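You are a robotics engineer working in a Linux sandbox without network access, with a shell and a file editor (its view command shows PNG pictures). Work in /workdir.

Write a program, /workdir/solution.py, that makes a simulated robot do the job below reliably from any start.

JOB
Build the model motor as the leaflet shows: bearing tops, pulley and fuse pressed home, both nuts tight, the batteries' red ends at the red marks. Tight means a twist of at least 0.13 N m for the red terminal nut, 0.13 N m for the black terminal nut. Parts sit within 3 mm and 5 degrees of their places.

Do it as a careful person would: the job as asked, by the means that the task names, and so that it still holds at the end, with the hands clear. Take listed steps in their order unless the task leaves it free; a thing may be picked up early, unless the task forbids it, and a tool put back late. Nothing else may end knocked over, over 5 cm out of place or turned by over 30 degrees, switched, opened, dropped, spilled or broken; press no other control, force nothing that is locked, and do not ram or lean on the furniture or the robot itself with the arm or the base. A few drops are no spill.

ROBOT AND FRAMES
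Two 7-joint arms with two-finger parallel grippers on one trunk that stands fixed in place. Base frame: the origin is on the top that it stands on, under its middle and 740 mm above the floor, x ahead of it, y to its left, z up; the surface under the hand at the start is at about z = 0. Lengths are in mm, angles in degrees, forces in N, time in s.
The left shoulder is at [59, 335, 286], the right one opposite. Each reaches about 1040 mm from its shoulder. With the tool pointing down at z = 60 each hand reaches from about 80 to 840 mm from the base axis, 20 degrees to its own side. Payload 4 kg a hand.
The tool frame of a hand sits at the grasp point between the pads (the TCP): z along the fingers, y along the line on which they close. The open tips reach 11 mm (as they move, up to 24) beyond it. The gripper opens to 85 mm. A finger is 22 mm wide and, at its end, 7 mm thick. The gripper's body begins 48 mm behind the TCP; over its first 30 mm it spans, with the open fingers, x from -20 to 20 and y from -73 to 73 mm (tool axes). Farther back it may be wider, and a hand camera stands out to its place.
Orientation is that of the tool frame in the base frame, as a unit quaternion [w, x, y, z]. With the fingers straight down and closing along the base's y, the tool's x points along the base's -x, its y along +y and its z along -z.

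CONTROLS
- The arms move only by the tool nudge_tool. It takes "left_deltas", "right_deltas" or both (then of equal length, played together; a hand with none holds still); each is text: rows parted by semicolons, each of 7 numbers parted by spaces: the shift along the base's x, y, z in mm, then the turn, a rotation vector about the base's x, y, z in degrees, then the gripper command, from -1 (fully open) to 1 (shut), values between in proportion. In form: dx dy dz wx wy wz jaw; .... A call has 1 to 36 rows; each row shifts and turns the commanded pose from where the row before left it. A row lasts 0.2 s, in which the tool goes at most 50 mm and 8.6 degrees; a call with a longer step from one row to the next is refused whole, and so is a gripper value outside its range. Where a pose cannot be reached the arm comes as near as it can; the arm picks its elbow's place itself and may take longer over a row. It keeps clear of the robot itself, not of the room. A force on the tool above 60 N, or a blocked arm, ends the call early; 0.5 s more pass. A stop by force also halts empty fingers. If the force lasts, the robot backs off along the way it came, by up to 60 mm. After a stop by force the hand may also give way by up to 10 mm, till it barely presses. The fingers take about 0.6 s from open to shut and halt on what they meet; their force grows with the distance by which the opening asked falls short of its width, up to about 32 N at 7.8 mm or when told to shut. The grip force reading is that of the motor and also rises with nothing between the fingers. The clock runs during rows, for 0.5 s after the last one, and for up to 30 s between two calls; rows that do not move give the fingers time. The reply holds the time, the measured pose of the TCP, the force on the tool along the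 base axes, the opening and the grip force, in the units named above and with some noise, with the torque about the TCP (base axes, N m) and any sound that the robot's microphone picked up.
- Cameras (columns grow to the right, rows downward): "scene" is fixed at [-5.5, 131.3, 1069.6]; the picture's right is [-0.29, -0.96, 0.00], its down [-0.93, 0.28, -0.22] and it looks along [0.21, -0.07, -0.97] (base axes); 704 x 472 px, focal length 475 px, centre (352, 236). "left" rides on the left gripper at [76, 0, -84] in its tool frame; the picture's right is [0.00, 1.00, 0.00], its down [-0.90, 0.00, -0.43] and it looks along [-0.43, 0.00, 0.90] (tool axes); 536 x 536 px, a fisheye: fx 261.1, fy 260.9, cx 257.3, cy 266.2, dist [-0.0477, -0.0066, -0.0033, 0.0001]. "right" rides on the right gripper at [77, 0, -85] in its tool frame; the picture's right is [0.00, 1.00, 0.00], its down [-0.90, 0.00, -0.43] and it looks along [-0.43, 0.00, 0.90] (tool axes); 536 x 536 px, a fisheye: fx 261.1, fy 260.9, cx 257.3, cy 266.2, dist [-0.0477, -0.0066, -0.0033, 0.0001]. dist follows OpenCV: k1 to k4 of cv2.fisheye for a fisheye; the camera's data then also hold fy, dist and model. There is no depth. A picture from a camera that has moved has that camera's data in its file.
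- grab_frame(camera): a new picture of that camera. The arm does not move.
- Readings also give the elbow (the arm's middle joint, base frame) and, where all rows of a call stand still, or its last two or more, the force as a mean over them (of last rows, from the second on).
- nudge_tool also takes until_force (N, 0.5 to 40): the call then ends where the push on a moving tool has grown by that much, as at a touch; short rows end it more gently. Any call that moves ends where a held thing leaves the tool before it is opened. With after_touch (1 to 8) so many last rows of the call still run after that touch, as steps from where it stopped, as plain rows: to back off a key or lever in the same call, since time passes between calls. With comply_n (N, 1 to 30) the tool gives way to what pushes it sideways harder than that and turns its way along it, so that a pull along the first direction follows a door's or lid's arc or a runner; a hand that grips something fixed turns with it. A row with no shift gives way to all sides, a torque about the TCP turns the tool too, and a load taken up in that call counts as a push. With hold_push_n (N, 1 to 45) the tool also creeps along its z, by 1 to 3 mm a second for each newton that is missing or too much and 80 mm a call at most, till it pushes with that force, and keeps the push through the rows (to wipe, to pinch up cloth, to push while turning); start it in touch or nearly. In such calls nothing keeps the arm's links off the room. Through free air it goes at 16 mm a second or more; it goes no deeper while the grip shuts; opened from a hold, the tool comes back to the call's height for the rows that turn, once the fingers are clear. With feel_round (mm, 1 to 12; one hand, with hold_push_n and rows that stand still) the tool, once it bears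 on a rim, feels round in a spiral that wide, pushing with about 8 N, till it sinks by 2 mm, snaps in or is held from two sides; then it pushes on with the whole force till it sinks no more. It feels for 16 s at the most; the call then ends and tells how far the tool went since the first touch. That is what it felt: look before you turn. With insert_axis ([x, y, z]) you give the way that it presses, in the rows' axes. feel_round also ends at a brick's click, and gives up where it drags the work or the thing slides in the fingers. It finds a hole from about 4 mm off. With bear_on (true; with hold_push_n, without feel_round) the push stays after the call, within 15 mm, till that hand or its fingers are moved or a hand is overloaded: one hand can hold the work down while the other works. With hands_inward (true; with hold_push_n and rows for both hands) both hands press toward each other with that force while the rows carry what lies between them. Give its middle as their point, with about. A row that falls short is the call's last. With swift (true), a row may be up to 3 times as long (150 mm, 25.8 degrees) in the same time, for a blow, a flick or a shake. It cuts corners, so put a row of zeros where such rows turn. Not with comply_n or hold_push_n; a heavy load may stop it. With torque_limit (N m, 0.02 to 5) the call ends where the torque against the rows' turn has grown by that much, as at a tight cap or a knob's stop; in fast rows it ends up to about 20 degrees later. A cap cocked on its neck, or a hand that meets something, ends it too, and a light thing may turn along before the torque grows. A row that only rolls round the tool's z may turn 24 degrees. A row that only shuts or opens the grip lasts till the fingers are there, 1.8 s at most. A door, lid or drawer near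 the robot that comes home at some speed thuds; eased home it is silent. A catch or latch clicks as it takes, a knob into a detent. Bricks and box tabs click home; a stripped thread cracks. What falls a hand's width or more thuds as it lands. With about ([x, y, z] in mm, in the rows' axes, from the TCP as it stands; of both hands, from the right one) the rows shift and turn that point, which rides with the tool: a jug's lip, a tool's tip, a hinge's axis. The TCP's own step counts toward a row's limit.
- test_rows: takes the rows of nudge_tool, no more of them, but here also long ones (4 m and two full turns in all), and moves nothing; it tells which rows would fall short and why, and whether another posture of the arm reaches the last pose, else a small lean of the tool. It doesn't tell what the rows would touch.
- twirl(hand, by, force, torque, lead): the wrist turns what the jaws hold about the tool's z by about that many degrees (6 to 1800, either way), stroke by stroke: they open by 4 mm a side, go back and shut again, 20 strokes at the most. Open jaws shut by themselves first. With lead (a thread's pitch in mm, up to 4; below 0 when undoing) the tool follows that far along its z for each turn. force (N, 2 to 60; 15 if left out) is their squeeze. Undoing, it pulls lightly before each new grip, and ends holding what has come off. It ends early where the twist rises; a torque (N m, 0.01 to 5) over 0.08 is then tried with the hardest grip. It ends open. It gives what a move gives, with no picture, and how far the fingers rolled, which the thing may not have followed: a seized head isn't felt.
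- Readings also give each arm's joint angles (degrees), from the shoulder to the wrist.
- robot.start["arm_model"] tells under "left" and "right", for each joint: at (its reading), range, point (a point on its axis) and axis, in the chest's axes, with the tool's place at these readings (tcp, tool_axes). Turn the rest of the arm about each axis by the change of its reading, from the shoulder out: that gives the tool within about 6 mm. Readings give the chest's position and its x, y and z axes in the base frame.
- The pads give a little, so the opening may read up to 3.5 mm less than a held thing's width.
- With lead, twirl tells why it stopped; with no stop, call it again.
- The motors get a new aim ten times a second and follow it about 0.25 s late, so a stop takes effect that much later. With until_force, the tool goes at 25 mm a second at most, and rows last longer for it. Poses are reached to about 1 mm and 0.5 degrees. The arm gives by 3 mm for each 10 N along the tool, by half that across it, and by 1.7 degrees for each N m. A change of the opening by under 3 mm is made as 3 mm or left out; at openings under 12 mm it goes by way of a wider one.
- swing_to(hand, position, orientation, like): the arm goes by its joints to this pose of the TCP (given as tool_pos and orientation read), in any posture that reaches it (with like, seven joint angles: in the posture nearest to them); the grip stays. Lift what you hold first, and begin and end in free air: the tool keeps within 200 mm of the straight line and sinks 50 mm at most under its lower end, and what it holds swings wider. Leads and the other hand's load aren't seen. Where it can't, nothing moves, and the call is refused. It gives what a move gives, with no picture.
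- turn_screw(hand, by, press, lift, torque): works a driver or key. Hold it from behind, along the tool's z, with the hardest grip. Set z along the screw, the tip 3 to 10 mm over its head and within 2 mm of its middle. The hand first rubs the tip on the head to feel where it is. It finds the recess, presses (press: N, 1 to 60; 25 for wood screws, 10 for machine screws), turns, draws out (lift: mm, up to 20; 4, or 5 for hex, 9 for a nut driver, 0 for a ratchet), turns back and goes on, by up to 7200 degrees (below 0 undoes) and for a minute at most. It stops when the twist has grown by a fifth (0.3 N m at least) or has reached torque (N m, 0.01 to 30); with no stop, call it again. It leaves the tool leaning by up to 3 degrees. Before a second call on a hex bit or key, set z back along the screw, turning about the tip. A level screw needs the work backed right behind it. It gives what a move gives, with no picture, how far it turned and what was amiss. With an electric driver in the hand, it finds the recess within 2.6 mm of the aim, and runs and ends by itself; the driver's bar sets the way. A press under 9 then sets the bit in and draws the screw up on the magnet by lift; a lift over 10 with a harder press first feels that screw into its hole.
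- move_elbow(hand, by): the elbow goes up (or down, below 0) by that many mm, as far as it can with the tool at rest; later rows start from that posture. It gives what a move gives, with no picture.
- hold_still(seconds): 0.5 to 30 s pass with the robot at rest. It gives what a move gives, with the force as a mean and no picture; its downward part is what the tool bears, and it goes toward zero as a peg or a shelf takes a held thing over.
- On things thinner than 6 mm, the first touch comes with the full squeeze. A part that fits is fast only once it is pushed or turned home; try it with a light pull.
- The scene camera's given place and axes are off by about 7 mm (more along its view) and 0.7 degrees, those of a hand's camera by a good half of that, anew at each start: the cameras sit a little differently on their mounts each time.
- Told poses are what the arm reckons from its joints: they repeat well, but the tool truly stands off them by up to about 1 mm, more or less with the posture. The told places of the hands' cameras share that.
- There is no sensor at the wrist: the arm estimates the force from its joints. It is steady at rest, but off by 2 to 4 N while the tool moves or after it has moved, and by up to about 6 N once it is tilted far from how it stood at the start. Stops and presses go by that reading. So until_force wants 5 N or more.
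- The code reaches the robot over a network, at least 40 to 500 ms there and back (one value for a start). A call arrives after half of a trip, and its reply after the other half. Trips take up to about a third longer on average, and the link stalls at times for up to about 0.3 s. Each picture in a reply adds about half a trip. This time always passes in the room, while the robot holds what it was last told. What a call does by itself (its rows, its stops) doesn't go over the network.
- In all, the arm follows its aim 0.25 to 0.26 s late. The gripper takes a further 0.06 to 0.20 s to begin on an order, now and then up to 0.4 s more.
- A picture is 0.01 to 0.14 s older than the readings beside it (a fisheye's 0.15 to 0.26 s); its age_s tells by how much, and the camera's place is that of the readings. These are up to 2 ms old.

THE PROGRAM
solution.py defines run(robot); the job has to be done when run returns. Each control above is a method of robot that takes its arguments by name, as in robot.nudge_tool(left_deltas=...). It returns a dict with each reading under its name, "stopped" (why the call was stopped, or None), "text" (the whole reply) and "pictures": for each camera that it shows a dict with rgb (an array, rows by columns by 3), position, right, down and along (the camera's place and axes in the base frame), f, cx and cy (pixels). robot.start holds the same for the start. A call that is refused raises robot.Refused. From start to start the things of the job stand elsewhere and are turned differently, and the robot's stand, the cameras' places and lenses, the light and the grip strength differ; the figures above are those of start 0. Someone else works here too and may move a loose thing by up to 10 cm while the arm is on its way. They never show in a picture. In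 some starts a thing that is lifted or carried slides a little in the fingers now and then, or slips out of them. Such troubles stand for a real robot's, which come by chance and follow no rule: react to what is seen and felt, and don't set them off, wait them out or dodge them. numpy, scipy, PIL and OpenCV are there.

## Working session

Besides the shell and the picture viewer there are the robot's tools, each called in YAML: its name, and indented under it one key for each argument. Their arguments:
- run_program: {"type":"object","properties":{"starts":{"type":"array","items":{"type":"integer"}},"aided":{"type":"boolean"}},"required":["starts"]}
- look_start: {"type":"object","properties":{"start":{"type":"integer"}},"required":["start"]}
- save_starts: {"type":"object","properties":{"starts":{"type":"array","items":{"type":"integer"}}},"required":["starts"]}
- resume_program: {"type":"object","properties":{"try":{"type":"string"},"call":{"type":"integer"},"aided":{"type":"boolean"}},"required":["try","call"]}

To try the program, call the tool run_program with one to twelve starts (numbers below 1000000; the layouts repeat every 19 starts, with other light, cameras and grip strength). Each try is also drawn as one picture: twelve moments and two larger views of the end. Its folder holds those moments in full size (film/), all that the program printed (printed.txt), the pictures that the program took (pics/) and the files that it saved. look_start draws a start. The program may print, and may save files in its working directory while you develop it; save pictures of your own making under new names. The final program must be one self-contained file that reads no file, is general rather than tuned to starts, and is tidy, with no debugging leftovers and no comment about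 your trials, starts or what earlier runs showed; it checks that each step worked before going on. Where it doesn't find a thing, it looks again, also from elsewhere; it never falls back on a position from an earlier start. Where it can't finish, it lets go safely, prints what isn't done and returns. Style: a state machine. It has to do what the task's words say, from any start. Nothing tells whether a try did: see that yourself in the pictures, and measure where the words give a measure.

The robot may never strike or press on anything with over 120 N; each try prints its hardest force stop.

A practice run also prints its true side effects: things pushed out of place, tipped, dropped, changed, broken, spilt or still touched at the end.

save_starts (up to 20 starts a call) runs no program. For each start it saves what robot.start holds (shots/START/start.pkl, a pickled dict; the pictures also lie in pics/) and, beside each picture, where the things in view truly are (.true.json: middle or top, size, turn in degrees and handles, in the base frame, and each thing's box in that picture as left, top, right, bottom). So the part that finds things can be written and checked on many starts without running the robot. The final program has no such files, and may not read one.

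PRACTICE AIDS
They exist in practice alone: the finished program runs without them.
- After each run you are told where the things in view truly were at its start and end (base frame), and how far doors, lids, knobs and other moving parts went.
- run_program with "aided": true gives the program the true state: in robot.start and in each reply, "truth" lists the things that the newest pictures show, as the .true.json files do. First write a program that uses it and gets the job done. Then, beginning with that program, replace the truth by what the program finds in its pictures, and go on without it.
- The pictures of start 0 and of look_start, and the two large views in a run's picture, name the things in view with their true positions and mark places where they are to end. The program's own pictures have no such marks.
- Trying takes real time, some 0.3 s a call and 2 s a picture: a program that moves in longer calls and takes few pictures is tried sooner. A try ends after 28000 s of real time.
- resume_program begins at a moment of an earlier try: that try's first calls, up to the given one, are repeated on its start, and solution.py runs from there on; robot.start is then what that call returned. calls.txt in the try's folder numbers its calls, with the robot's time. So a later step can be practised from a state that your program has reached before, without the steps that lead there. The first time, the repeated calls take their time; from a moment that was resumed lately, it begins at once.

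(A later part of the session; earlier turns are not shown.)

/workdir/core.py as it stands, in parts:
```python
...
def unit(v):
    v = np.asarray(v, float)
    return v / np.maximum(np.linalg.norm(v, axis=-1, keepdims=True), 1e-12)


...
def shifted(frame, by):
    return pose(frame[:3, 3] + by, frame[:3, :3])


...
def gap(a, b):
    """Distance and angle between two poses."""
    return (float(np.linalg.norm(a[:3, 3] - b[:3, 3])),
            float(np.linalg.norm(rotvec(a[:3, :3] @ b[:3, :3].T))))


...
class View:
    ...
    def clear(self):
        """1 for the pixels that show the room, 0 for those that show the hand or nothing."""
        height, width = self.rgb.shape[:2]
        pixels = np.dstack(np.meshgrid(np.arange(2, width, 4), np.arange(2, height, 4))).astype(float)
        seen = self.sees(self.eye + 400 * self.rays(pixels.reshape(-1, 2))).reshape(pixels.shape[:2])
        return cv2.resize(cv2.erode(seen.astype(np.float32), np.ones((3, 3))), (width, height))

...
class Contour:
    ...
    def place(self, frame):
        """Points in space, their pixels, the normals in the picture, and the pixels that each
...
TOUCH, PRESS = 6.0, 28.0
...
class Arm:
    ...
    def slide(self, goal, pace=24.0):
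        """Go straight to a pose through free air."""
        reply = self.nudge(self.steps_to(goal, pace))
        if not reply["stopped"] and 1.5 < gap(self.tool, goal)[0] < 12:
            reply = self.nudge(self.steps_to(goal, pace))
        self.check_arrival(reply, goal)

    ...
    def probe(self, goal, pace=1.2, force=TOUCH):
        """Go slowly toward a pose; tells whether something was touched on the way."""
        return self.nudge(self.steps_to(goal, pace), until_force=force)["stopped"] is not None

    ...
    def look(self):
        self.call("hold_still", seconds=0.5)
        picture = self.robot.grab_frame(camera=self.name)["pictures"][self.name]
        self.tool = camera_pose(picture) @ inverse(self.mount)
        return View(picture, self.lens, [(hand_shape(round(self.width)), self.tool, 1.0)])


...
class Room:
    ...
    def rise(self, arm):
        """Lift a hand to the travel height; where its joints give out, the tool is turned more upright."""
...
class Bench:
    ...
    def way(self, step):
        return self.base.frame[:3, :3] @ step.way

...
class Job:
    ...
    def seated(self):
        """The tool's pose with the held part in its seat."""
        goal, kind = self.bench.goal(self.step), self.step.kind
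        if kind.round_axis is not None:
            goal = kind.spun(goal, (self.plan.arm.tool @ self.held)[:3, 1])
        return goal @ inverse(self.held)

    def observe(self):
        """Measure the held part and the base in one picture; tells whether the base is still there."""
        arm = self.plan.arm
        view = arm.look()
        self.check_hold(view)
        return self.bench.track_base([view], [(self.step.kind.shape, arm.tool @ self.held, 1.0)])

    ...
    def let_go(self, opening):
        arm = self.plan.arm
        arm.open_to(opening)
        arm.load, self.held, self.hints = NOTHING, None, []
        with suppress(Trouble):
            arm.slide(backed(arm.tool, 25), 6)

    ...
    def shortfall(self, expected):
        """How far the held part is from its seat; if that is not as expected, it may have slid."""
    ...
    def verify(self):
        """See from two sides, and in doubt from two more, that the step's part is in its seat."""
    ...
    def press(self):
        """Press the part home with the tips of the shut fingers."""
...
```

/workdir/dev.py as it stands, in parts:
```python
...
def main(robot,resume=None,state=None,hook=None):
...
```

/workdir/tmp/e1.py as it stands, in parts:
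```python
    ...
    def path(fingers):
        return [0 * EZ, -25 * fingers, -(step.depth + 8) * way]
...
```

```bash
cd /workdir && cat src/i_bench.py src/j_grasp.py
```

```text
# ---------------------------------------------------------------------------
# What is known of the things on the table, and the looks that keep it up to date
# ---------------------------------------------------------------------------

CLUTTER_HEIGHT, SEATED = 12.0, 2.6
LOOKING = [downward(yaw, lean) for yaw in range(0, 360, 30) for lean in (0, 12, 30)]
ALL_ROUND = [downward(yaw, lean) @ turn(EX, roll) for yaw in range(0, 360, 30)
             for lean, roll in ((0, 0), (12, 0), (35, 0), (10, 25), (10, -25))]


def around(point, reach, cell=3):
    return Grid(np.asarray(point) - reach, np.asarray(point) + reach, cell)


def level(frame):
    return pose((*frame[:2, 3], 0), turn(EZ, heading(frame[:3, 0])))


class Bench:
    """The base with what is built on it, the loose parts, and the other things in the way."""

    def __init__(self, room):
        self.room = room
        self.base, self.loose, self.built = None, [], {}
        self.views, self.decoys = [], []
        self.ground = Grid((-30, -1000), (640, 760), 3)
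        self.rough = np.ones(self.ground.size, bool)
        self.fixtures = NOTHING

    def placed(self, step):
        return Part(step.kind, self.base.frame @ self.built[step.name])

    def goal(self, step):
        """The frame that a step's part is to have, given how the part that takes it stands."""
        seat = step.seat
        if step.host in self.built:
            change = self.built[step.host] @ inverse(STEP[step.host].seat)
            seat = pose((*apply(change, seat[:3, 3])[:2], seat[2, 3]), level(change)[:3, :3] @ seat[:3, :3])
        return self.base.frame @ seat

    def way(self, step):
        return self.base.frame[:3, :3] @ step.way

    def is_pinned(self, step):
        """Whether a later step's part has been built over the seat of this one."""
        lifted = Part(step.kind, shifted(self.goal(step), 8 * EZ))
        return any(self.placed(later).share_in(lifted) > 0
                   for later in STEPS[STEPS.index(step) + 1:] if later.name in self.built)

    def things(self, but=None):
        """The base and all parts; but may name one of them, or a step, to be left out."""
        return ([thing for thing in (self.base, *self.loose) if thing is not None and thing is not but]
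                + [self.placed(step) for step in STEPS if step.name in self.built and step is not but])

    def blockers(self, but=None):
        return [thing.blocker for thing in self.things(but)]

    def missing(self):
        wanted = [step.kind for step in STEPS if step.name not in self.built]
        for part in self.loose:
            if part.kind in wanted:
                wanted.remove(part.kind)
        return wanted

    def obstacles(self, point, reach, but=None):
        """Points on all solid things that a hand working at a point could meet."""
        points = np.vstack([self.fixtures] + [thing.cloud for thing in self.things(but)])
        distances = np.linalg.norm(points - point, axis=1)
        points = points[(distances < reach) & (points[:, 2] > 0.2 * distances - 10)]
        points = points[np.argsort(-points[:, 2])]
        return points[np.unique(np.round(points / 2).astype(int) @ (1 << 24, 1 << 12, 1), return_index=True)[1]]

    def clutter(self, view, point):
        """Points on the rims, nests and cloths that a view shows round a point."""
        points = around(point, 60, 1.5).points(CLUTTER_HEIGHT - 4).reshape(-1, 3)
        points = points[sample(view.roughness, view.project(points)) > 0.06]
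        behind = view.at_height(view.project(points), TABLE)
        points = points[view.sees(behind, [(thing.kind.shape, thing.frame, 2.5) for thing in self.things()])]
        return np.vstack([points * (1, 1, 0) + EZ * z for z in (CLUTTER_HEIGHT - 5, CLUTTER_HEIGHT)])

    def on_table(self, point):
        return self.room.leeway(point) > 0 and np.hypot(*(self.room.fixed[:, :2] - point[:2]).T).min() > 35

    def on_base(self, point):
        return (np.abs(apply(inverse(self.base.frame), point))[:2] < BASE.shape.high[:2]).all()

    # Looking

    def look_at(self, point, distance, arms=None, rotations=LOOKING, unlike=(), others=None):
        """Take a picture of a point with an empty hand, if possible from another side than the
        given views and not from behind the others; None if no hand can."""
        point = np.asarray(point, float)
        obstacles = self.obstacles(point, 400)
        options = []
        for arm in (arm for arm in arms or self.room.arms if not len(arm.load)):
            for cost, tool, joints in self.room.viewpoints(arm, point, distance, rotations):
                camera = tool @ arm.mount
                turned = min((gap(camera, v.camera)[1] for v in unlike), default=0)
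                aside = min((slope(unit(camera[:3, 3] - point), unit(v.eye - point)) for v in unlike), default=0)
                cost += self.room.is_parked(arm) - min(turned, 70) / 15 - min(aside, 25) / 7
                cost += 5 * any(shape.hides(*(apply(inverse(frame), p) for p in (camera[:3, 3], [point])), 3)[0]
                                for shape, frame, _ in others or ())
                options.append((cost, arm, tool, joints))
        options.sort(key=lambda option: option[0])
        clear = (o for o in options if hand_clearance(o[2], FULL_OPENING, obstacles) > 15)
        for _, arm, tool, joints in itertools.islice(clear, 5):
            with suppress(Refusal):
                self.room.rise(arm)
                arm.open_to(FULL_OPENING)
                self.room.travel(arm, tool, joints)
                return arm.look()
        return None

    def look_twice(self, point, distance=170, earlier=(), others=None):
        """Pictures of a point from two more sides, added to the earlier ones."""
        views = list(earlier)
        for _ in range(2):
            views += filter(None, [self.look_at(point, distance, unlike=views, others=others)])
        if not views:
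            raise Trouble("no camera can be brought there")
        return views

    def sweep(self, places, distance=260):
        """Add pictures of those of the places that are on the table to the views."""
        for x, y in places:
            if self.room.sides[0] + 110 < y < self.room.sides[1] - 110:
                self.views = self.views[-27:] + list(filter(None, [self.look_at((x, y, 0), distance)]))

    # The base

    def find_base(self, views):
        """Search the views, one at a time, for the base; tells whether it was found."""
        grid, found = Grid((60, -600), (540, 600), 8), []
        for place in itertools.islice(filter(self.on_table, spots(BASE, views, grid, TABLE)), 3):
            for view in best_views(views, place, 80, 2):
                found += [locate_base(view, frame) for frame in guesses(BASE, [view], place, TABLE)]
        trace('find_base', [(round(f.support, 2), np.round(f.frame[:3, 3])) for f in found])
        best = max(found, key=lambda f: f.support, default=None)
        if best is None or best.support < 0.35:
            return False
        self.base = Part(BASE, level(best.frame))
        return True

    def track_base(self, views, others=()):
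        """Refit the base in new views; tells whether it still stands about where it did."""
        others = [*others, *self.blockers(self.base)]
        for doubt in (2.5, 8):
            found = fit(BASE.shape, self.base.frame, views, (doubt, doubt, 1, 0.3, 0.3, doubt),
                        reaches(views, self.base.middle, doubt), others, level(self.base.frame))
            trace('base', round(found.support, 2), np.round(found.frame[:3, 3] - self.base.frame[:3, 3], 2), round(found.frame[2, 3], 1))
            if found.support > (0.4 if gap(found.frame, self.base.frame)[0] < 1.5 else 0.5):
                self.base.frame = found.frame
                return True
        return False

    def regain_base(self):
        """Find the base again after it has been moved."""
        views = self.look_twice(self.base.middle, 260)
        if not (self.find_base(views) and self.track_base(self.look_twice(self.base.middle, 200))):
            raise Trouble("the base is not to be seen")

    def calibrate(self, arm):
        """Learn how an arm's camera sits by looking at the base from several sides."""
        views = []
        for _ in range(9):
            view = self.look_at(apply(self.base.frame, EZ * PLATE), 185, [arm], ALL_ROUND, views)
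            if view is not None and locate_base(view, self.base.frame).support < 0.4:
                before = self.base.frame
                if self.find_base([view]) and gap(before, self.base.frame)[0] > 8:
                    views, self.views = [view], []
            elif view is not None:
                views.append(view)
            frame = calibrate(arm.lens, views, self.base.frame) if len(views) >= 5 else None
            if frame is not None:
                self.base.frame, arm.calibrated = frame, True
                self.views += views
                return
        raise Trouble(f"the {arm.name} camera could not be calibrated on the base")

    # The loose parts

    def search(self, views, grid, on_base):
        """The missing parts that the views show on the table, or else on the base's plate."""
        known = self.things() + self.decoys
        found = search(self.missing(), views, grid, known, self.on_table)
        if on_base and not found:
            found = search(self.missing(), views, grid, known[1:], self.on_base, PLATE + 2)
        return found

    def seek(self, on_base=False):
        """Search the views for the parts that are still missing."""
        while self.missing() and self.views:
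            found = self.search(self.views, self.ground, on_base)
            self.loose += found
            if not found:
                break

    def examine(self, part):
        """Look closely at a doubtful part from two sides, and keep what is found there."""
        self.loose.remove(part)
        views = self.look_twice(part.middle)
        for thing in self.search(views, around(part.middle, 130), self.on_base(part.middle)):
            if np.linalg.norm(thing.middle - part.middle) < 25 and thing.score > 0.5:
                thing.score = max(thing.score, SURE)
            if thing.score >= SURE:
                self.loose.append(thing)
        if not any(thing.overlaps(part) for thing in self.loose):
            self.decoys.append(part)

    def map_ground(self):
        """Note where the table is not known to be bare, and the stands that the armature lies on."""
        rough, weights = self.ground.mosaic(self.views, 3, lambda v: np.float32(v.roughness > 0.035))
        table = self.ground.mosaic(self.views, 0, lambda v: v.likeness("table"))[0]
        self.rough = (rough > 0.25) | (weights < 0.02) | (table < 0.4)
        for part in self.loose:
            if part.kind is ARMATURE and ARMATURE.foot(part.frame) > 7:
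                self.fixtures = apply(pose(part.frame[:3, 3], level(part.frame)[:3, :3]), STANDS.cloud)

    def free_spots(self, part, count=3):
        """Places on bare ground, well apart, where a part may be set down; the handiest first."""
        taken = self.rough.copy()
        for points in [self.fixtures] + [thing.cloud for thing in self.things()]:
            taken[self.ground.cells(points)] = True
        room = cv2.distanceTransform(np.uint8(~taken), cv2.DIST_L2, 5) * self.ground.cell - part.kind.shape.radius
        points = self.ground.points(TABLE)
        merit = np.where(room > 8, np.minimum(room, 45) - np.hypot(points[..., 0] - 300, 0.4 * points[..., 1]) / 6, -np.inf)
        found = []
        while len(found) < count and np.isfinite(merit.max()):
            found.append(points.reshape(-1, 3)[merit.argmax()])
            merit[np.linalg.norm(points - found[-1], axis=2) < 130] = -np.inf
        return found

    # The built parts

    def check(self, step, views, last_seen, finished):
        """Measure a part that should be in its seat; gives whether it is, and the best fit.

        A part that is not yet finished may stand short of its seat."""
        kind, way, others = step.kind, self.way(step), self.blockers(step)
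        goal = self.goal(step)
        last_seen, slack = kind.nearest(last_seen, goal), 0.0 if finished else 6.0
        marks = corners(kind.shape.low, kind.shape.high)

        def error(frame):
            misses = apply(kind.nearest(frame, goal), marks) - apply(goal, marks)
            return np.linalg.norm(misses + way * np.clip(-misses.mean(0) @ way, 0, slack), axis=1).max()
        fits = [fit(kind.shape, start, views, spread, (5, 3, 2, 1.5), others, basis=self.base.frame[:3, :3])
                for start, spread in ((goal, (0.6, 0.6, 0.15, 0.3, 0.3, 1)), (last_seen, (2, 2, 2, 2, 2, 3)),
                                      (shifted(goal, -4 * way), (2, 2, 2, 2, 2, 3)))]
        possible = [f for f in fits[1:] if (f.frame - goal)[:3] @ (*kind.shape.middle, 1) @ way < 1.5]
        best = max([fits[0], *possible], key=lambda f: f.support * (1.15 if f is fits[0] else 1))
        trace('check', step.name, [(round(f.support, 2), round(error(f.frame), 1)) for f in fits], np.round(apply(inverse(self.base.frame), kind.nearest(best.frame, goal)[:3, 3]) - step.seat[:3, 3], 1))
        seated = best.support > 0.35 and error(best.frame) < SEATED
        if seated:
            self.built[step.name] = inverse(self.base.frame) @ kind.nearest(best.frame, goal)
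        return seated, best


# ---------------------------------------------------------------------------
# Choosing a grasp that suits both the place where a part lies and the place where it goes
# ---------------------------------------------------------------------------

# A bearing is one orientation of the tool in a part's frame, with many places for the TCP.
Bearing = namedtuple("Bearing", "rotation width places costs")
Stand = namedtuple("Stand", "frame opening joints")
Plan = namedtuple("Plan", "cost arm grasp width pick place")

HOVER, STEEPEST, AMPLE = 45.0, 68.0, 6.0


def clearances(rotation, places, width, points):
    """The hand's distance from the points, up to AMPLE, for TCP places in the plane between its pads."""
    local, shifts = (points - places[0]) @ rotation, (places - places[0]) @ rotation
    x, y, z = local[:, 0], np.abs(local[:, 1]), local[:, 2]
    (x0, _, z0), (x1, _, z1) = shifts.min(0) - AMPLE, shifts.max(0) + AMPLE
    least = np.full(len(places), AMPLE)
    for low, high in hand_boxes(round(2 * width) / 2):
        near = ((z < high[2] + z1) & (z > low[2] + z0) & (y > low[1] - AMPLE) & (y < high[1] + AMPLE)
                & (x < high[0] + x1) & (x > low[0] + x0))
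        if near.any():
            middle, half = (low + high) / 2, (high - low) / 2
            out = np.maximum(np.abs(x[near] - middle[0] - shifts[:, :1]) - half[0],
                             np.abs(z[near] - middle[2] - shifts[:, 2:]) - half[2])
            least = np.minimum(least, np.maximum(out, np.abs(y[near] - middle[1]) - half[1]).min(1))
    return least


@lru_cache(None)
def bearings(kind):
    """The ways to hold a part, costed by how firm each is."""
    found, centre = [], kind.shape.skin[0].mean(0)
    for (axis, *bounds), sign, angle in itertools.product(kind.grips, BOTH, np.arange(0, 360, 7.5)):
        low, high = np.array(bounds, float).T
        middle, width = (low + high) / 2, high[axis] - low[axis]
        face = np.array(list(itertools.product(
            *([middle[k]] if k == axis else ticks(low[k], high[k], (high - low).max() / 20) for k in range(3)))))
        y = sign * np.eye(3)[axis]
        rotation = axes(y, turn(y, angle) @ np.roll(y, 1))
        x, _, z = ((face - middle) @ rotation).T
        offset, depth = (a.reshape(-1, 1) for a in np.meshgrid(
            np.linspace(-1, 1, 17) * (x.max() + 7), np.geomspace(2.6, min(np.ptp(z) + 8, 22), 16)))
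        inside = np.minimum(PAD_HALF_WIDTH - np.abs(x - offset), z.min() + depth - z)
        share = (inside > 0) / np.maximum((inside > 0).sum(1, keepdims=True), 1)
        touch = share @ face
        spread = np.sqrt(np.maximum(share @ (face ** 2).sum(1) - (touch ** 2).sum(1), 0))
        deepest = ((z.min() + depth - z) * (inside > 0)).max(1)
        costs = ((2.5 + 0.12 * np.linalg.norm((touch - centre)[:, :2], axis=1)) / (spread + 0.5)
                 + 0.025 * np.abs(share @ x - offset[:, 0]) + np.maximum(6 - inside.max(1), 0) / 8
                 + 1.5 * np.maximum(1 - deepest / 16, 0) ** 2 + 0.002 * depth[:, 0] + max(width - 60, 0) / 40)
        places = middle + np.hstack([offset, 0 * offset, z.min() + depth - fingertip(width)]) @ rotation.T
        usable = (inside.max(1) > 2) & (clearances(rotation, places, width + 2, kind.shape.cloud) > 0)
        if usable.any():
            found.append(Bearing(rotation, width, places[usable], costs[usable]))
    return found


class Station:
    """One end of a carry: the frames that the part may have there, and what is in the way.

    path lists where the open hand is on its way there, each as a distance back along its fingers
    and a shift; coaxial asks for a tool that stands on the part's upright axis."""

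    def __init__(self, room, frames, floor, points, clutter, plays, path, coaxial=False):
        self.room, self.frames, self.floor, self.coaxial = room, np.array(frames), floor, coaxial
        self.points, self.clutter, self.plays, self.path = points, clutter, plays, path

    def leaning(self, bearing):
        """For each frame, a cost for a tool that does not point straight down; inf if it leans too far."""
        camera_side, closing, fingers = (self.frames[:, 2, :3] @ bearing.rotation).T
        lean = np.degrees(np.arccos(np.clip(-fingers, -1, 1)))
        cost = 0.8 * (lean / 45) ** 2 + lean / 300 + 4 * np.abs(closing) + 0.3 * np.maximum(-camera_side, 0)
        return np.where((lean < (3 if self.coaxial else STEEPEST)) & (np.abs(closing) < 0.45), cost, np.inf)

    def nearness(self, frame, bearing):
        """For each place of a bearing, a cost for nearness to other things, and the best opening."""
        rotation, places = frame[:3, :3] @ bearing.rotation, apply(frame, bearing.places)
        lowest = (hand_corners(bearing.width) @ rotation[2]).min() + places[:, 2] - self.floor
        usable = (lowest > 0.6) & ((np.hypot(*bearing.places[:, :2].T) < 0.5) | (not self.coaxial))
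        shut = clearances(rotation, places, bearing.width, self.points)
        swept = np.vstack([self.points] + [self.points + back * rotation[:, 2] - shift for back, shift in self.path])
        openings, costs = np.minimum(bearing.width + np.array(self.plays), FULL_OPENING), []
        for rank, opening in enumerate(openings):
            clear = np.minimum(shut, clearances(rotation, places, opening, swept))
            low = np.minimum(*(clearances(rotation, places, w, self.clutter) for w in (bearing.width, opening)))
            cost = (1.2 * (1 - clear / AMPLE) ** 2 + 1.5 * np.clip(1 - low / 2, 0, 2.5)
                    + 0.1 * np.maximum(2.5 - lowest, 0) + 0.15 * rank)
            costs.append(np.where(usable & (clear > 0.6), cost, np.inf))
        return np.min(costs, 0), openings[np.argmin(costs, 0)]

    def stands(self, bearing, arms, limit):
        """For each arm: the least cost at each place of a bearing, and the stand that gives it."""
        leaning = self.leaning(bearing)
        frames, leaning = self.frames[leaning < limit], leaning[leaning < limit]
        tools = frames @ pose(bearing.places[bearing.costs.argmin()], bearing.rotation)
        known, result = {}, {}
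        for arm in arms if len(frames) else []:
            joints, strain = self.room.postures(arm, tools)
            least = leaning + 0.5 * strain
            costs, stands = np.full(len(bearing.costs), np.inf), np.full(len(bearing.costs), None)
            for i in np.argsort(least):
                if least[i] >= min(limit, (costs + bearing.costs - bearing.costs.min()).min() + 0.2):
                    break
                if i not in known:
                    known[i] = self.nearness(frames[i], bearing)
                for k in np.flatnonzero(least[i] + known[i][0] < costs):
                    costs[k], stands[k] = least[i] + known[i][0][k], Stand(frames[i], known[i][1][k], joints[i])
            if np.isfinite(costs).any():
                result[arm] = costs, stands
        return result


def plan_carry(kind, source, target, arms, limit=np.inf):
    """The cheapest plan to take a part from one station to another, or None."""
    options = [(b.costs.min(), source.leaning(b).min(), target.leaning(b).min(), b) for b in bearings(kind)]
    best = None
    for hold, lean_here, lean_there, bearing in sorted(options, key=lambda option: sum(option[:3])):
        if hold + lean_here + lean_there >= limit:
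            break
        there = target.stands(bearing, arms, limit - hold - lean_here)
        for arm, (costs, picks) in source.stands(bearing, list(there), limit - hold - lean_there).items():
            total = bearing.costs + costs + there[arm][0]
            k = total.argmin()
            grasp, ends = pose(bearing.places[k], bearing.rotation), (picks[k], there[arm][1][k])
            if total[k] < limit and all(source.room.can_back(arm, end.joints, end.frame @ grasp, back)
                                        for end, back in zip(ends, (HOVER, 15))):
                best, limit = Plan(total[k], arm, grasp, bearing.width, *ends), total[k] - 0.02
    return best


def pick_station(bench, part, clutter=NOTHING):
    """Where a part lies: the hand comes straight down, then along its fingers."""
    path = [(HOVER / 2, 0), (HOVER, 0), (HOVER, 30 * EZ)]
    return Station(bench.room, part.kind.variants(part.frame), max(part.kind.foot(part.frame), 0),
                   np.vstack([bench.obstacles(part.middle, 230, part), part.bumps]), clutter, (14, 8), path)


def seat_station(bench, step, part):
    """Where a part goes on the motor: it comes along the step's way, and the hand leaves backward."""
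    way, goal = bench.way(step), bench.goal(step)
    path = [(25, 0), (0, -(step.depth + 8) * way)]
    return Station(bench.room, step.kind.spins(shifted(goal, -step.drop * way)), 2.0,
                   bench.obstacles(goal[:3, 3], 230, part), NOTHING, (7,), path, step.finish == "tighten")


def table_station(bench, part, frames, floor=0.5):
    """A free spot where a part may be set down in one of the given frames."""
    spot = apply(frames[0], part.kind.shape.middle)
    return Station(bench.room, frames, floor, bench.obstacles(spot, 230, part), NOTHING, (10,), [(HOVER, 0)])


def lying(kind, rest, spot):
    """The frames of a part that rests on a spot, turned any way."""
    frames = []
    for alike in kind.alike:
        if all(slope((rest @ alike[:3, :3])[2], frame[2, :3]) > 1 for frame in frames):
            frames += [kind.resting(turn(EZ, yaw) @ rest, spot) @ alike for yaw in range(0, 360, 15)]
    return frames


def layings(bench, part):
    """Lists of frames for a part on free spots: as it may be stood, and as it lies now."""
    kind, square = part.kind, part.kind.steadied(part.frame, 40)
    rests = list(kind.stands)
    if square is not None and all(gap(kind.nearest(frame, square), square)[1] > 20
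                                  for rest in rests for frame in lying(kind, rest, (0, 0, 0))):
        rests.append(square[:3, :3])
    return [lying(kind, rest, spot) for rest, spot in itertools.product(rests, bench.free_spots(part))]


def stops(bench, part, target, limit):
    """Stations on the table from which a part can be carried to a target, with the cost of that."""
    kind = part.kind
    for frames in layings(bench, part):
        for _ in range(2):
            plan = frames and plan_carry(kind, table_station(bench, part, frames), target, bench.room.arms, limit)
            if not plan:
                break
            apart = np.array([gap(kind.nearest(frame, plan.pick.frame), plan.pick.frame)[1] for frame in frames])
            trace('stop', np.round(frames[0][2, :3]), np.round(frames[0][:2, 3]), round(plan.cost, 2))
            yield plan.cost, table_station(bench, part, list(itertools.compress(frames, apart < 5)))
            frames = list(itertools.compress(frames, apart > 20))


def plan_route(bench, part, source, seat, toll):
    """The first carry on a part's cheapest way to its seat, and whether it ends there.

    The part may be set down on the table up to twice, at a toll, to be taken anew. If even so
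    there is no way, any carry to a free spot will do for a start."""
    def risk(cost):
        return share * cost + 1.5 * max(cost - 5.5, 0)

    targets, best, least = [(0.0, seat)], None, np.inf
    for share, enough in ((1.0, 3.2), (0.6, 5.6), (0.6, np.inf)):
        for ahead, target in targets:
            plan = plan_carry(part.kind, source, target, bench.room.arms, (least - ahead) / share)
            trace('first', round(ahead, 2), plan and round(plan.cost, 2))
            if plan is not None and ahead + risk(plan.cost) < least:
                best, least = (plan, target is seat), ahead + risk(plan.cost) - 0.1
        if least < np.inf and best[0].cost < enough or enough == np.inf:
            break
        targets = sorted(((ahead + risk(cost) + toll, stop) for ahead, target in targets[:1]
                          for cost, stop in stops(bench, part, target, (least - ahead - toll - 0.3) / share)),
                         key=lambda entry: entry[0])
    if least < np.inf:
        return best
    plans = (plan_carry(part.kind, source, table_station(bench, part, frames), bench.room.arms)
             for frames in layings(bench, part))
    return next(filter(None, plans), None), False
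```

```bash
cd /workdir && ./sl 023_start39 'fuse' | head -60; cat tmp/ft2.py; cat tmp/calls.py; ./py tmp/calls.py 023_start39 768 785 fuse
```

```text
710 check black nut [(0.58, 0.3), (0.58, 0.4), (0.58, 0.5)] [-0.2 -0.2 -0. ]
719 refind (0.87, ([455.9, 376.2, 7. ]), ([0.8, 1.7]), 3.6)
719 plan left 2.38 18.8 33 [0, 0] [ 1.7 -22.4 2.8] STAGE
726 refind (0.87, ([455.9, 376.2, 7. ]), ([1.1, 2.2]), 3.8)
726 == pick fuse
730 touched [-0.3 -0.7 3.6] 8.24 3.21
732 closed 19.5 18.79 [-0. -0.6 2.2]
734 grasp 0.77 [-0.88 0.23 -0. ]
735 == set_down fuse
739 hold 0.76 0.48 0.45 0.42 0.38 0.32 0.29 -0.1
741 set -0.38
749 refind (1.0, ([450.2, 112.4, 3. ]), ([0.4, 2.9]), -0.5)
749 plan right 5.1 18.8 33 [52, 37] [ 0. -21.3 21.1] 
756 refind (0.94, ([450.1, 112.1, 3.2]), ([0.5, 1.4]), -0.1)
756 == pick fuse
760 touched [-1.6 0.5 1. ] 6.91 -0.57
762 closed 18.8 18.8 [-0.5 0.9 0.4]
764 grasp 0.91 [0.57 0.28 0.01]
770 hold 0.72 0.18 0.24 0.24 0.22 0.27 0.30 -0.1
773 hold 0.84 0.31 0.34 0.31 0.04 0.36 0.47 -0.0
774 lined [ 0.31 0.19 -0.3 ]
777 hold 0.82 0.06 0.19 0.00 -0.1
777 short 6.5 of 6.6 [0.06 0.39]
778 HEARD snap
780 hold 0.70 0.15 0.18 0.6
780 short -3.2 of 6.6 [0.87 2.68]
782 == verify fuse
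795 check fuse [(0.67, 1.0), (0.58, 2.6), (0.65, 2.0)] [-0. -1. 0.]
796 REFUSED swing_to it found no way there; nothing moved
797 REFUSED swing_to it found no way there; nothing moved
798 REFUSED swing_to it found no way there; nothing moved
799 REFUSED swing_to it found no way there; nothing moved
800 REFUSED swing_to it found no way there; nothing moved
801 REFUSED swing_to it found no way there; nothing moved
811 refind (0.78, ([147.9, 255.1, 12.7]), ([2.4, 2.2]), -0.5)
811 plan right 2.96 26.0 40 [7, 8] [ 2.6 0. 20.1] 
817 refind (0.76, ([148., 255., 12.]), ([0.8, 0.5]), -1.1)
817 == pick rear battery
821 closed 25.5 26.0 [-0.3 0.5 -0.2]
823 grasp 0.68 [0.01 0.36 0.01]
823 T inhand [-0.7 0.9 -0.3] tilt 1 0
828 hold 0.74 0.31 0.28 0.19 0.17 0.14 0.29 0.1
828 T inhand [-0.1 -0.9 0.3] tilt 1 0
831 hold 0.71 0.44 0.16 0.28 0.16 0.22 0.34 0.1
831 T inhand [-0.2 -0.7 -0.1] tilt 1 0
832 lined [-0.99 -0.24 -0.77]
833 short 2.8 of 8.4 [ 0.59 -0.5 ]
835 == verify rear battery
846 check rear battery [(0.81, 0.9), (0.82, 1.1), (0.82, 1.1)] [-0.8 -0.1 -0.1]
852 REFUSED swing_to it found no way there; nothing moved
853 REFUSED swing_to it found no way there; nothing moved
854 REFUSED swing_to it found no way there; nothing moved
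855 REFUSED swing_to it found no way there; nothing moved
856 REFUSED swing_to it found no way there; nothing moved
857 REFUSED swing_to it found no way there; nothing moved
862 refind (0.74, ([ 83.6, 217.9, 12.5]), ([2.5, 1.3]), -0.9)
862 plan right 4.16 26.0 40 [7, 8] [-2.9 0. 21.9] 
869 refind (0.74, ([ 83.1, 217.7, 13.1]), ([0.7, 1.4]), -0.3)
869 == pick front battery
873 closed 25.5 26.0 [-0.1 0.4 0.3]
from off import *
run='023_start39'; R=recs(run); base=None; last=None
for x in R:
    if len(x)<4: continue
    for t in x[2].get('truth',[]) or []:
        if t['name']=='motor base': base=t
        if 'fuse' in t['name']:
            p=apply(inverse(pose((*base['centre'][:2],0),turn(EZ,base['yaw']))),t['centre']); s=(np.round(p,1).tolist(),round(wrap(t['yaw']-base['yaw'])),t['tilt'])
            if s!=last or x[0]=='grab_frame': print(x[3],x[0],s,t['centre'],t.get('box'))
            last=s
from off import *
R=recs(sys.argv[1]); a,b=int(sys.argv[2]),int(sys.argv[3])
skip=('text','pictures','truth','chest position','chest axes','time_s','stopped')
for r in R:
    if len(r)>3 and a<=r[3]<=b:
        k=r[1]; hands=[h for h in ('left','right') if h+'_deltas' in k or k.get('hand')==h]
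        arg={x:(v if not x.endswith('deltas') else f"{v.count(';')+1}x[{v.split(';')[0]}]") for x,v in k.items() if x not in('like','orientation','position','insert_axis')}
        q=r[2]; print(r[3],q.get('time_s'),r[0],arg)
        for h in hands: print('     ',q[h+'_tool_pos'],'F',q[h+'_wrist_force'],q.get(h+'_mean force',''),'T',q[h+'_ft_torque'],'w',q[h+'_gripper_width'],q[h+'_grasp_force'])
        ex={x:v for x,v in q.items() if x not in skip and not x.startswith(('left_','right_','left joints','right joints','stopped in'))}
        if ex or q['stopped']: print('     ',q['stopped'],ex)
        if len(sys.argv)>4:
            for t in q.get('truth',[]):
                if any(n in t['name'] for n in sys.argv[4:]): print('        ',t['name'],t['centre'],t['yaw'],t['tilt'],t['foot_top_z'])
768 1991.1 swing_to {'hand': 'right'}
      [231.6, 125.0, 143.1] F [-2.9, 0.3, -1.3]  T [-0.04, -0.34, 0.14] w 18.8 35.7
         yellow fuse [227.0, 104.0, 125.0] -13.0 0 [115.0, 134.0]
769 1992.4 hold_still {'seconds': 0.5}
         yellow fuse [227.0, 104.0, 125.0] -13.0 0 [115.0, 135.0]
770 None grab_frame {'camera': 'right'}
      None {'taken': ''}
771 1995.2 nudge_tool {'right_deltas': '7x[-0.051 0.004 -12.293 0.000 0.068 0.052 1.000]'}
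      [230.8, 125.0, 57.2] F [-1.9, -0.6, 0.5]  T [0.16, -0.32, 0.14] w 18.8 36.1
772 1996.5 hold_still {'seconds': 0.5}
773 None grab_frame {'camera': 'right'}
      None {'taken': ''}
         yellow fuse [226.0, 104.0, 38.0] -12.0 0 [29.0, 48.0]
774 1998.5 nudge_tool {'right_deltas': '3x[0.072 -0.049 -1.590 -0.028 -0.062 0.026 1.000]'}
      [230.9, 125.2, 51.9] F [-3.0, 0.3, 0.1]  T [-0.15, -0.57, 0.28] w 18.8 35.6
         yellow fuse [226.0, 104.0, 33.0] -12.0 0 [24.0, 43.0]
775 2000.5 nudge_tool {'right_deltas': '9x[-0.037 -0.018 -1.366 0.009 -0.026 -0.005 1.000]', 'until_force': 6.0}
      [231.0, 125.7, 49.0] F [-3.4, 1.4, 3.3]  T [-0.23, -0.51, 0.27] w 18.8 35.7
      stopped in row 7 (right hand): the force on the tool changed by as much as was asked; the commanded pose now lies on the row's line, as far along as the tool got {}
         yellow fuse [226.0, 105.0, 30.0] -12.0 0 [21.0, 40.0]
776 2001.8 hold_still {'seconds': 0.5}
         yellow fuse [226.0, 105.0, 30.0] -12.0 0 [21.0, 40.0]
777 None grab_frame {'camera': 'right'}
      None {'taken': ''}
778 2006.8 nudge_tool {'right_deltas': '3x[0.000 0.000 0.000 0.000 0.000 0.000 1.000]', 'hold_push_n': 28.0, 'feel_round': 2.5}
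      [231.5, 127.7, 39.4] F [-4.1, 0.2, 2.6] [-3.45, 0.54, 16.11] T [-0.06, -0.5, 0.33] w 18.8 35.6
      stopped in row 3 (right hand): it sank and bears again, or is held from two sides; the commanded pose is now the measured one {'the right tool went since the first touch': [0.6, 2.1, -9.3], 'heard': 'snap'}
779 2008.1 hold_still {'seconds': 0.5}
780 None grab_frame {'camera': 'right'}
      None {'taken': ''}
         yellow fuse [226.0, 105.0, 25.0] -13.0 4 [15.0, 35.0]
781 2009.9 nudge_tool {'right_deltas': '1x[0.000 0.000 0.000 0.000 0.000 0.000 0.393]'}
      [231.6, 127.5, 38.3] F [-4.5, -1.4, 1.4] [-4.27, -0.94, 1.94] T [0.16, -0.7, 0.41] w 26.0 0.1
         yellow fuse [226.0, 105.0, 25.0] -13.0 2 [15.0, 35.0]
782 2011.2 nudge_tool {'right_deltas': '4x[1.059 4.361 4.350 0.000 0.000 0.000 0.393]'}
      [233.7, 134.2, 45.5] F [-3.1, -1.6, 0.2]  T [0.05, -0.58, 0.04] w 26.0 0.1
      None {'right hand out of reach, approached as far as the arm can': 'row 2 (row 2: joint 6 at its end (1 is at the shoulder); short by 4.0 mm and 1.0 degrees)'}
         yellow fuse [226.0, 105.0, 25.0] -13.0 2 [15.0, 35.0]
783 2012.3 nudge_tool {'right_deltas': '4x[0.000 0.000 23.655 0.000 0.000 0.000 0.393]'}
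      [233.2, 132.9, 59.2] F [-3.2, 0.7, -0.7]  T [-0.23, -0.36, 0.24] w 26.0 0.2
      None {'right hand out of reach, approached as far as the arm can': 'row 1 (row 1: joint 6 at its end (1 is at the shoulder); short by 9.0 mm and 0.0 degrees)'}
         yellow fuse [226.0, 105.0, 25.0] -13.0 2 [15.0, 35.0]
784 2014.0 nudge_tool {'right_deltas': '4x[0.000 0.000 20.425 4.364 -1.048 -0.004 0.393]'}
      [233.4, 133.5, 142.4] F [-2.1, 1.3, 0.6]  T [-0.22, -0.41, 0.09] w 26.0 0.0
         yellow fuse [226.0, 105.0, 25.0] -13.0 2 [15.0, 35.0]
785 2015.0 nudge_tool {'right_deltas': '1x[-0.200 -0.600 -1.499 -0.023 -0.193 -0.132 0.393]'}
      [233.2, 132.9, 140.3] F [-1.2, 0.2, 0.2]  T [-0.16, -0.29, 0.09] w 26.0 0.0
         yellow fuse [226.0, 105.0, 25.0] -13.0 2 [15.0, 35.0]
```

```bash
cd /workdir && cat > tmp/exp_fuse.py <<'EOF'
import core, numpy as np
from core import *
def tr(r,tag):
    base=[t for t in r.last.get('truth',[]) if t['name']=='motor base']
    for t in r.last.get('truth',[]):
        if 'fuse' in t['name']: print(tag,t['centre'],t['yaw'],'tilt',t['tilt'],t['foot_top_z'],base and base[0]['centre'],base and base[0]['yaw'])
def state(variant):
    def fn(job,r):
        arm,step=job.plan.arm,job.step; way=job.bench.way(step)
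        job.observe(); arm.slide(shifted(job.seated(),-way*(step.depth+3)),2); job.sounds.clear()
        arm.probe(shifted(job.seated(),way*3),1.5); print('short',job.shortfall(0)); tr(r,'touch')
        t0=arm.tool.copy(); print('tool z',np.round(t0[:3,2],2))
        fwd=unit(t0[:3,2]*(1,1,0))
        goal=shifted(arm.tool,24*way+(variant-1)*2.0*fwd*24/12)
        arm.probe(goal,force=PRESS); print(job.sounds,np.round(arm.tool[:3,3]-t0[:3,3],1),gap(arm.tool,t0),r.last[arm.name+'_wrist_force']); tr(r,'pressed')
        arm.look(); tr(r,'look'); print('short',job.shortfall(0))
        job.last_seen=arm.tool@job.held; job.bench.built[step.name]=step.seat
        job.let_go(max(job.plan.place.opening,arm.width)); tr(r,'let go')
        job.room.rise(arm); job.press(); tr(r,'after press'); job.verify(); tr(r,'verified')
        raise StopIteration
    return fn
EOF
cat > solution.py <<'EOF'
import sys; sys.path[:0]=['/workdir','/workdir/tmp']; import dev, exp_fuse
def run(robot): dev.main(robot, resume=('023_start39',771), state=exp_fuse.state(1))
EOF
ls runs/023_start39/ck | grep -E '^07[67]'
```

```text
0765_144.pkl
0771_145.pkl
```

resume_program:
  try: "023_start39"
  call: 771
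  aided: true

```text
start 39: the program ran to its end; ended at 2048 s after 31 calls; force stops 0; side effects: none; picture: runs/024_start39/film.png
truly, at the start (base frame, mm): motor base middle [270.0, 41.0, 34.0], turned 167.0 degrees; steel yoke middle [434.0, 219.0, 28.0], turned -90.0 degrees; red magnet middle [305.0, 206.0, 20.0], turned -69.0 degrees; blue magnet middle [389.0, 372.0, 20.0], turned -5.0 degrees; bearing post middle [478.0, 273.0, 31.0], turned 84.0 degrees; bearing post middle [392.0, -223.0, 31.0], turned -109.0 degrees; wound armature middle [443.0, -232.0, 29.0], turned -97.0 degrees; brush holder middle [283.0, -160.0, 29.0], turned -90.0 degrees; brush holder middle [290.0, -329.0, 29.0], turned -18.0 degrees; fat green battery middle [83.0, 217.0, 13.0], turned 107.0 degrees; fat green battery middle [148.0, 254.0, 13.0], turned -8.0 degrees; bearing top middle [339.0, 263.0, 11.0], turned 150.0 degrees; bearing top middle [394.0, -169.0, 11.0], turned -85.0 degrees; orange pulley middle [389.0, -318.0, 12.0], turned 75.0 degrees; red terminal nut middle [310.0, -275.0, 12.0], turned -90.0 degrees; black terminal nut middle [239.0, -246.0, 12.0], turned 160.0 degrees
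truly, at the end (base frame, mm): motor base middle [269.0, 41.0, 34.0], turned 167.0 degrees; steel yoke middle [287.0, 11.0, 37.0], turned -13.0 degrees; red magnet middle [281.0, -16.0, 58.0], turned 167.0 degrees; blue magnet middle [293.0, 38.0, 58.0], turned 167.0 degrees; bearing post middle [203.0, 30.0, 41.0], turned -13.0 degrees; bearing post middle [324.0, 2.0, 41.0], turned -13.0 degrees; wound armature middle [257.0, 18.0, 58.0], turned 167.0 degrees; brush holder middle [226.0, -3.0, 38.0], turned 167.0 degrees; brush holder middle [238.0, 49.0, 38.0], turned -13.0 degrees; fat green battery middle [83.0, 217.0, 13.0], turned 107.0 degrees; fat green battery middle [148.0, 254.0, 13.0], turned -8.0 degrees; bearing top middle [324.0, 2.0, 68.0], turned -12.0 degrees; bearing top middle [203.0, 30.0, 68.0], turned 166.0 degrees; orange pulley middle [187.0, 34.0, 58.0], turned -103.0 degrees; red terminal nut middle [224.0, -12.0, 69.0], turned -152.0 degrees; black terminal nut middle [240.0, 58.0, 69.0], turned 150.0 degrees
short 6.453669803799429
tool z [-0.14 -0.59 -0.8 ]
['snap'] [ 0.5  0.2 -6.2] (6.260585487117727, 0.47866443347423365) [-3.7, 1.9, 3.0]
short 0.17040635086428046
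```

```bash
cd /workdir && cat runs/024_start39/log.txt | cut -c1-200; cat runs/024_start39/printed.txt; ./py tmp/calls.py 024_start39 772 790 fuse | cut -c1-220
```

```text
[773 2s] hold 0.84 0.14 0.35 0.30 0.06 0.35 0.47 -0.0
[773 2s] base 0.6 [ 0.03 -0.23 -0.09] -0.5
[777 6s] hold 0.81 0.06 0.14 0.00 -0.1
[777 6s] short 6.5 of 6.6 [-0.18  1.  ]
[778 10s] HEARD snap
[780 12s] short 0.2 of 6.6 [-0.13  1.17]
[787 17s] base 0.71 [0.4  0.5  0.26] -0.3
[790 22s] pressed True 0.6120322055376519
[802 29s] base 0.78 [-0.42 -0.33 -0.24] -0.5
[802 29s] check fuse [(0.66, 0.6), (0.66, 1.1), (0.64, 2.4)] [ 0.3 -0.5  0. ]
[802 29s] stopped by hook
short 6.453669803799429
tool z [-0.14 -0.59 -0.8 ]
['snap'] [ 0.5  0.2 -6.2] (6.260585487117727, 0.47866443347423365) [-3.7, 1.9, 3.0]
short 0.17040635086428046
772 1996.5 hold_still {'seconds': 0.5}
773 None grab_frame {'camera': 'right'}
      None {'taken': ''}
774 1998.5 nudge_tool {'right_deltas': '3x[0.072 -0.047 -1.590 -0.028 -0.062 0.023 1.000]'}
      [231.1, 125.3, 51.9] F [-3.1, -0.2, 0.6]  T [-0.09, -0.48, 0.28] w 18.8 35.7
775 2000.6 nudge_tool {'right_deltas': '8x[-0.067 -0.057 -1.527 0.011 -0.027 -0.007 1.000]', 'until_force': 6.0}
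      [230.8, 125.7, 49.1] F [-1.5, 0.9, 1.5]  T [-0.21, -0.18, 0.1] w 18.8 35.9
      stopped in row 6 (right hand): the force on the tool changed by as much as was asked; the commanded pose now lies on the row's line, as far along as the tool got {}
776 2001.9 hold_still {'seconds': 0.5}
777 None grab_frame {'camera': 'right'}
      None {'taken': ''}
778 2007.0 nudge_tool {'right_deltas': '20x[-0.002 0.002 -1.200 0.000 0.000 0.000 1.000]', 'until_force': 28.0}
      [230.9, 126.0, 42.9] F [-3.7, 1.9, 3.0]  T [-0.09, -0.72, 0.41] w 18.8 35.9
      stopped in row 19 (right hand): the force on the tool changed by as much as was asked; the commanded pose now lies on the row's line, as far along as the tool got {'heard': 'snap'}
779 2008.3 hold_still {'seconds': 0.5}
780 None grab_frame {'camera': 'right'}
      None {'taken': ''}
781 2010.4 nudge_tool {'right_deltas': '1x[0.000 0.000 0.000 0.000 0.000 0.000 0.393]'}
      [230.9, 125.8, 42.7] F [-5.2, 0.2, 0.5] [-4.96, 0.41, 0.65] T [-0.03, -0.71, 0.4] w 26.0 0.1
782 2012.0 nudge_tool {'right_deltas': '4x[0.842 3.711 4.958 0.000 0.000 0.000 0.393]'}
      [234.4, 139.7, 62.3] F [-2.7, 0.6, -0.3]  T [-0.19, -0.44, 0.18] w 26.0 0.0
783 2013.6 nudge_tool {'right_deltas': '4x[0.000 0.000 19.507 0.000 0.000 0.000 0.393]'}
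      [233.7, 139.7, 140.2] F [-1.6, -0.5, 0.7]  T [-0.08, -0.3, 0.04] w 26.0 0.0
784 2015.1 nudge_tool {'right_deltas': '1x[0.000 0.000 0.000 0.000 0.000 0.000 -0.412]'}
      [233.7, 139.7, 140.0] F [-1.7, -0.4, 1.2] [-1.68, -0.41, 1.18] T [-0.01, -0.34, 0.02] w 60.0 0.1
785 2019.2 swing_to {'hand': 'right'}
      [226.3, 104.9, 138.4] F [-0.1, 1.3, 2.2]  T [-0.22, -0.07, -0.02] w 60.0 0.1
786 2020.5 hold_still {'seconds': 0.5}
787 None grab_frame {'camera': 'right'}
      None {'taken': ''}
788 2022.5 nudge_tool {'right_deltas': '1x[0.000 0.000 0.000 0.000 0.000 0.000 1.000]'}
      [226.2, 105.0, 138.1] F [0.2, 0.9, 1.9] [0.11, 0.94, 1.81] T [-0.18, -0.03, -0.03] w 0.0 28.1
789 2024.5 nudge_tool {'right_deltas': '6x[0.095 0.121 -11.802 0.020 -0.011 -0.025 1.000]'}
      [227.0, 105.7, 67.3] F [-2.1, 0.1, 2.8]  T [-0.05, -0.33, 0.11] w 0.0 28.1
790 2029.9 nudge_tool {'right_deltas': '24x[-0.010 0.001 -1.167 0.005 -0.003 -0.006 1.000]', 'until_force': 28.0}
      [227.0, 106.4, 57.9] F [0.5, 1.5, 4.0]  T [-0.41, 0.12, -0.01] w 0.0 26.2
      stopped in row 23 (right hand): the force on the tool changed by as much as was asked; the commanded pose now lies on the row's line, as far along as the tool got {}
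```

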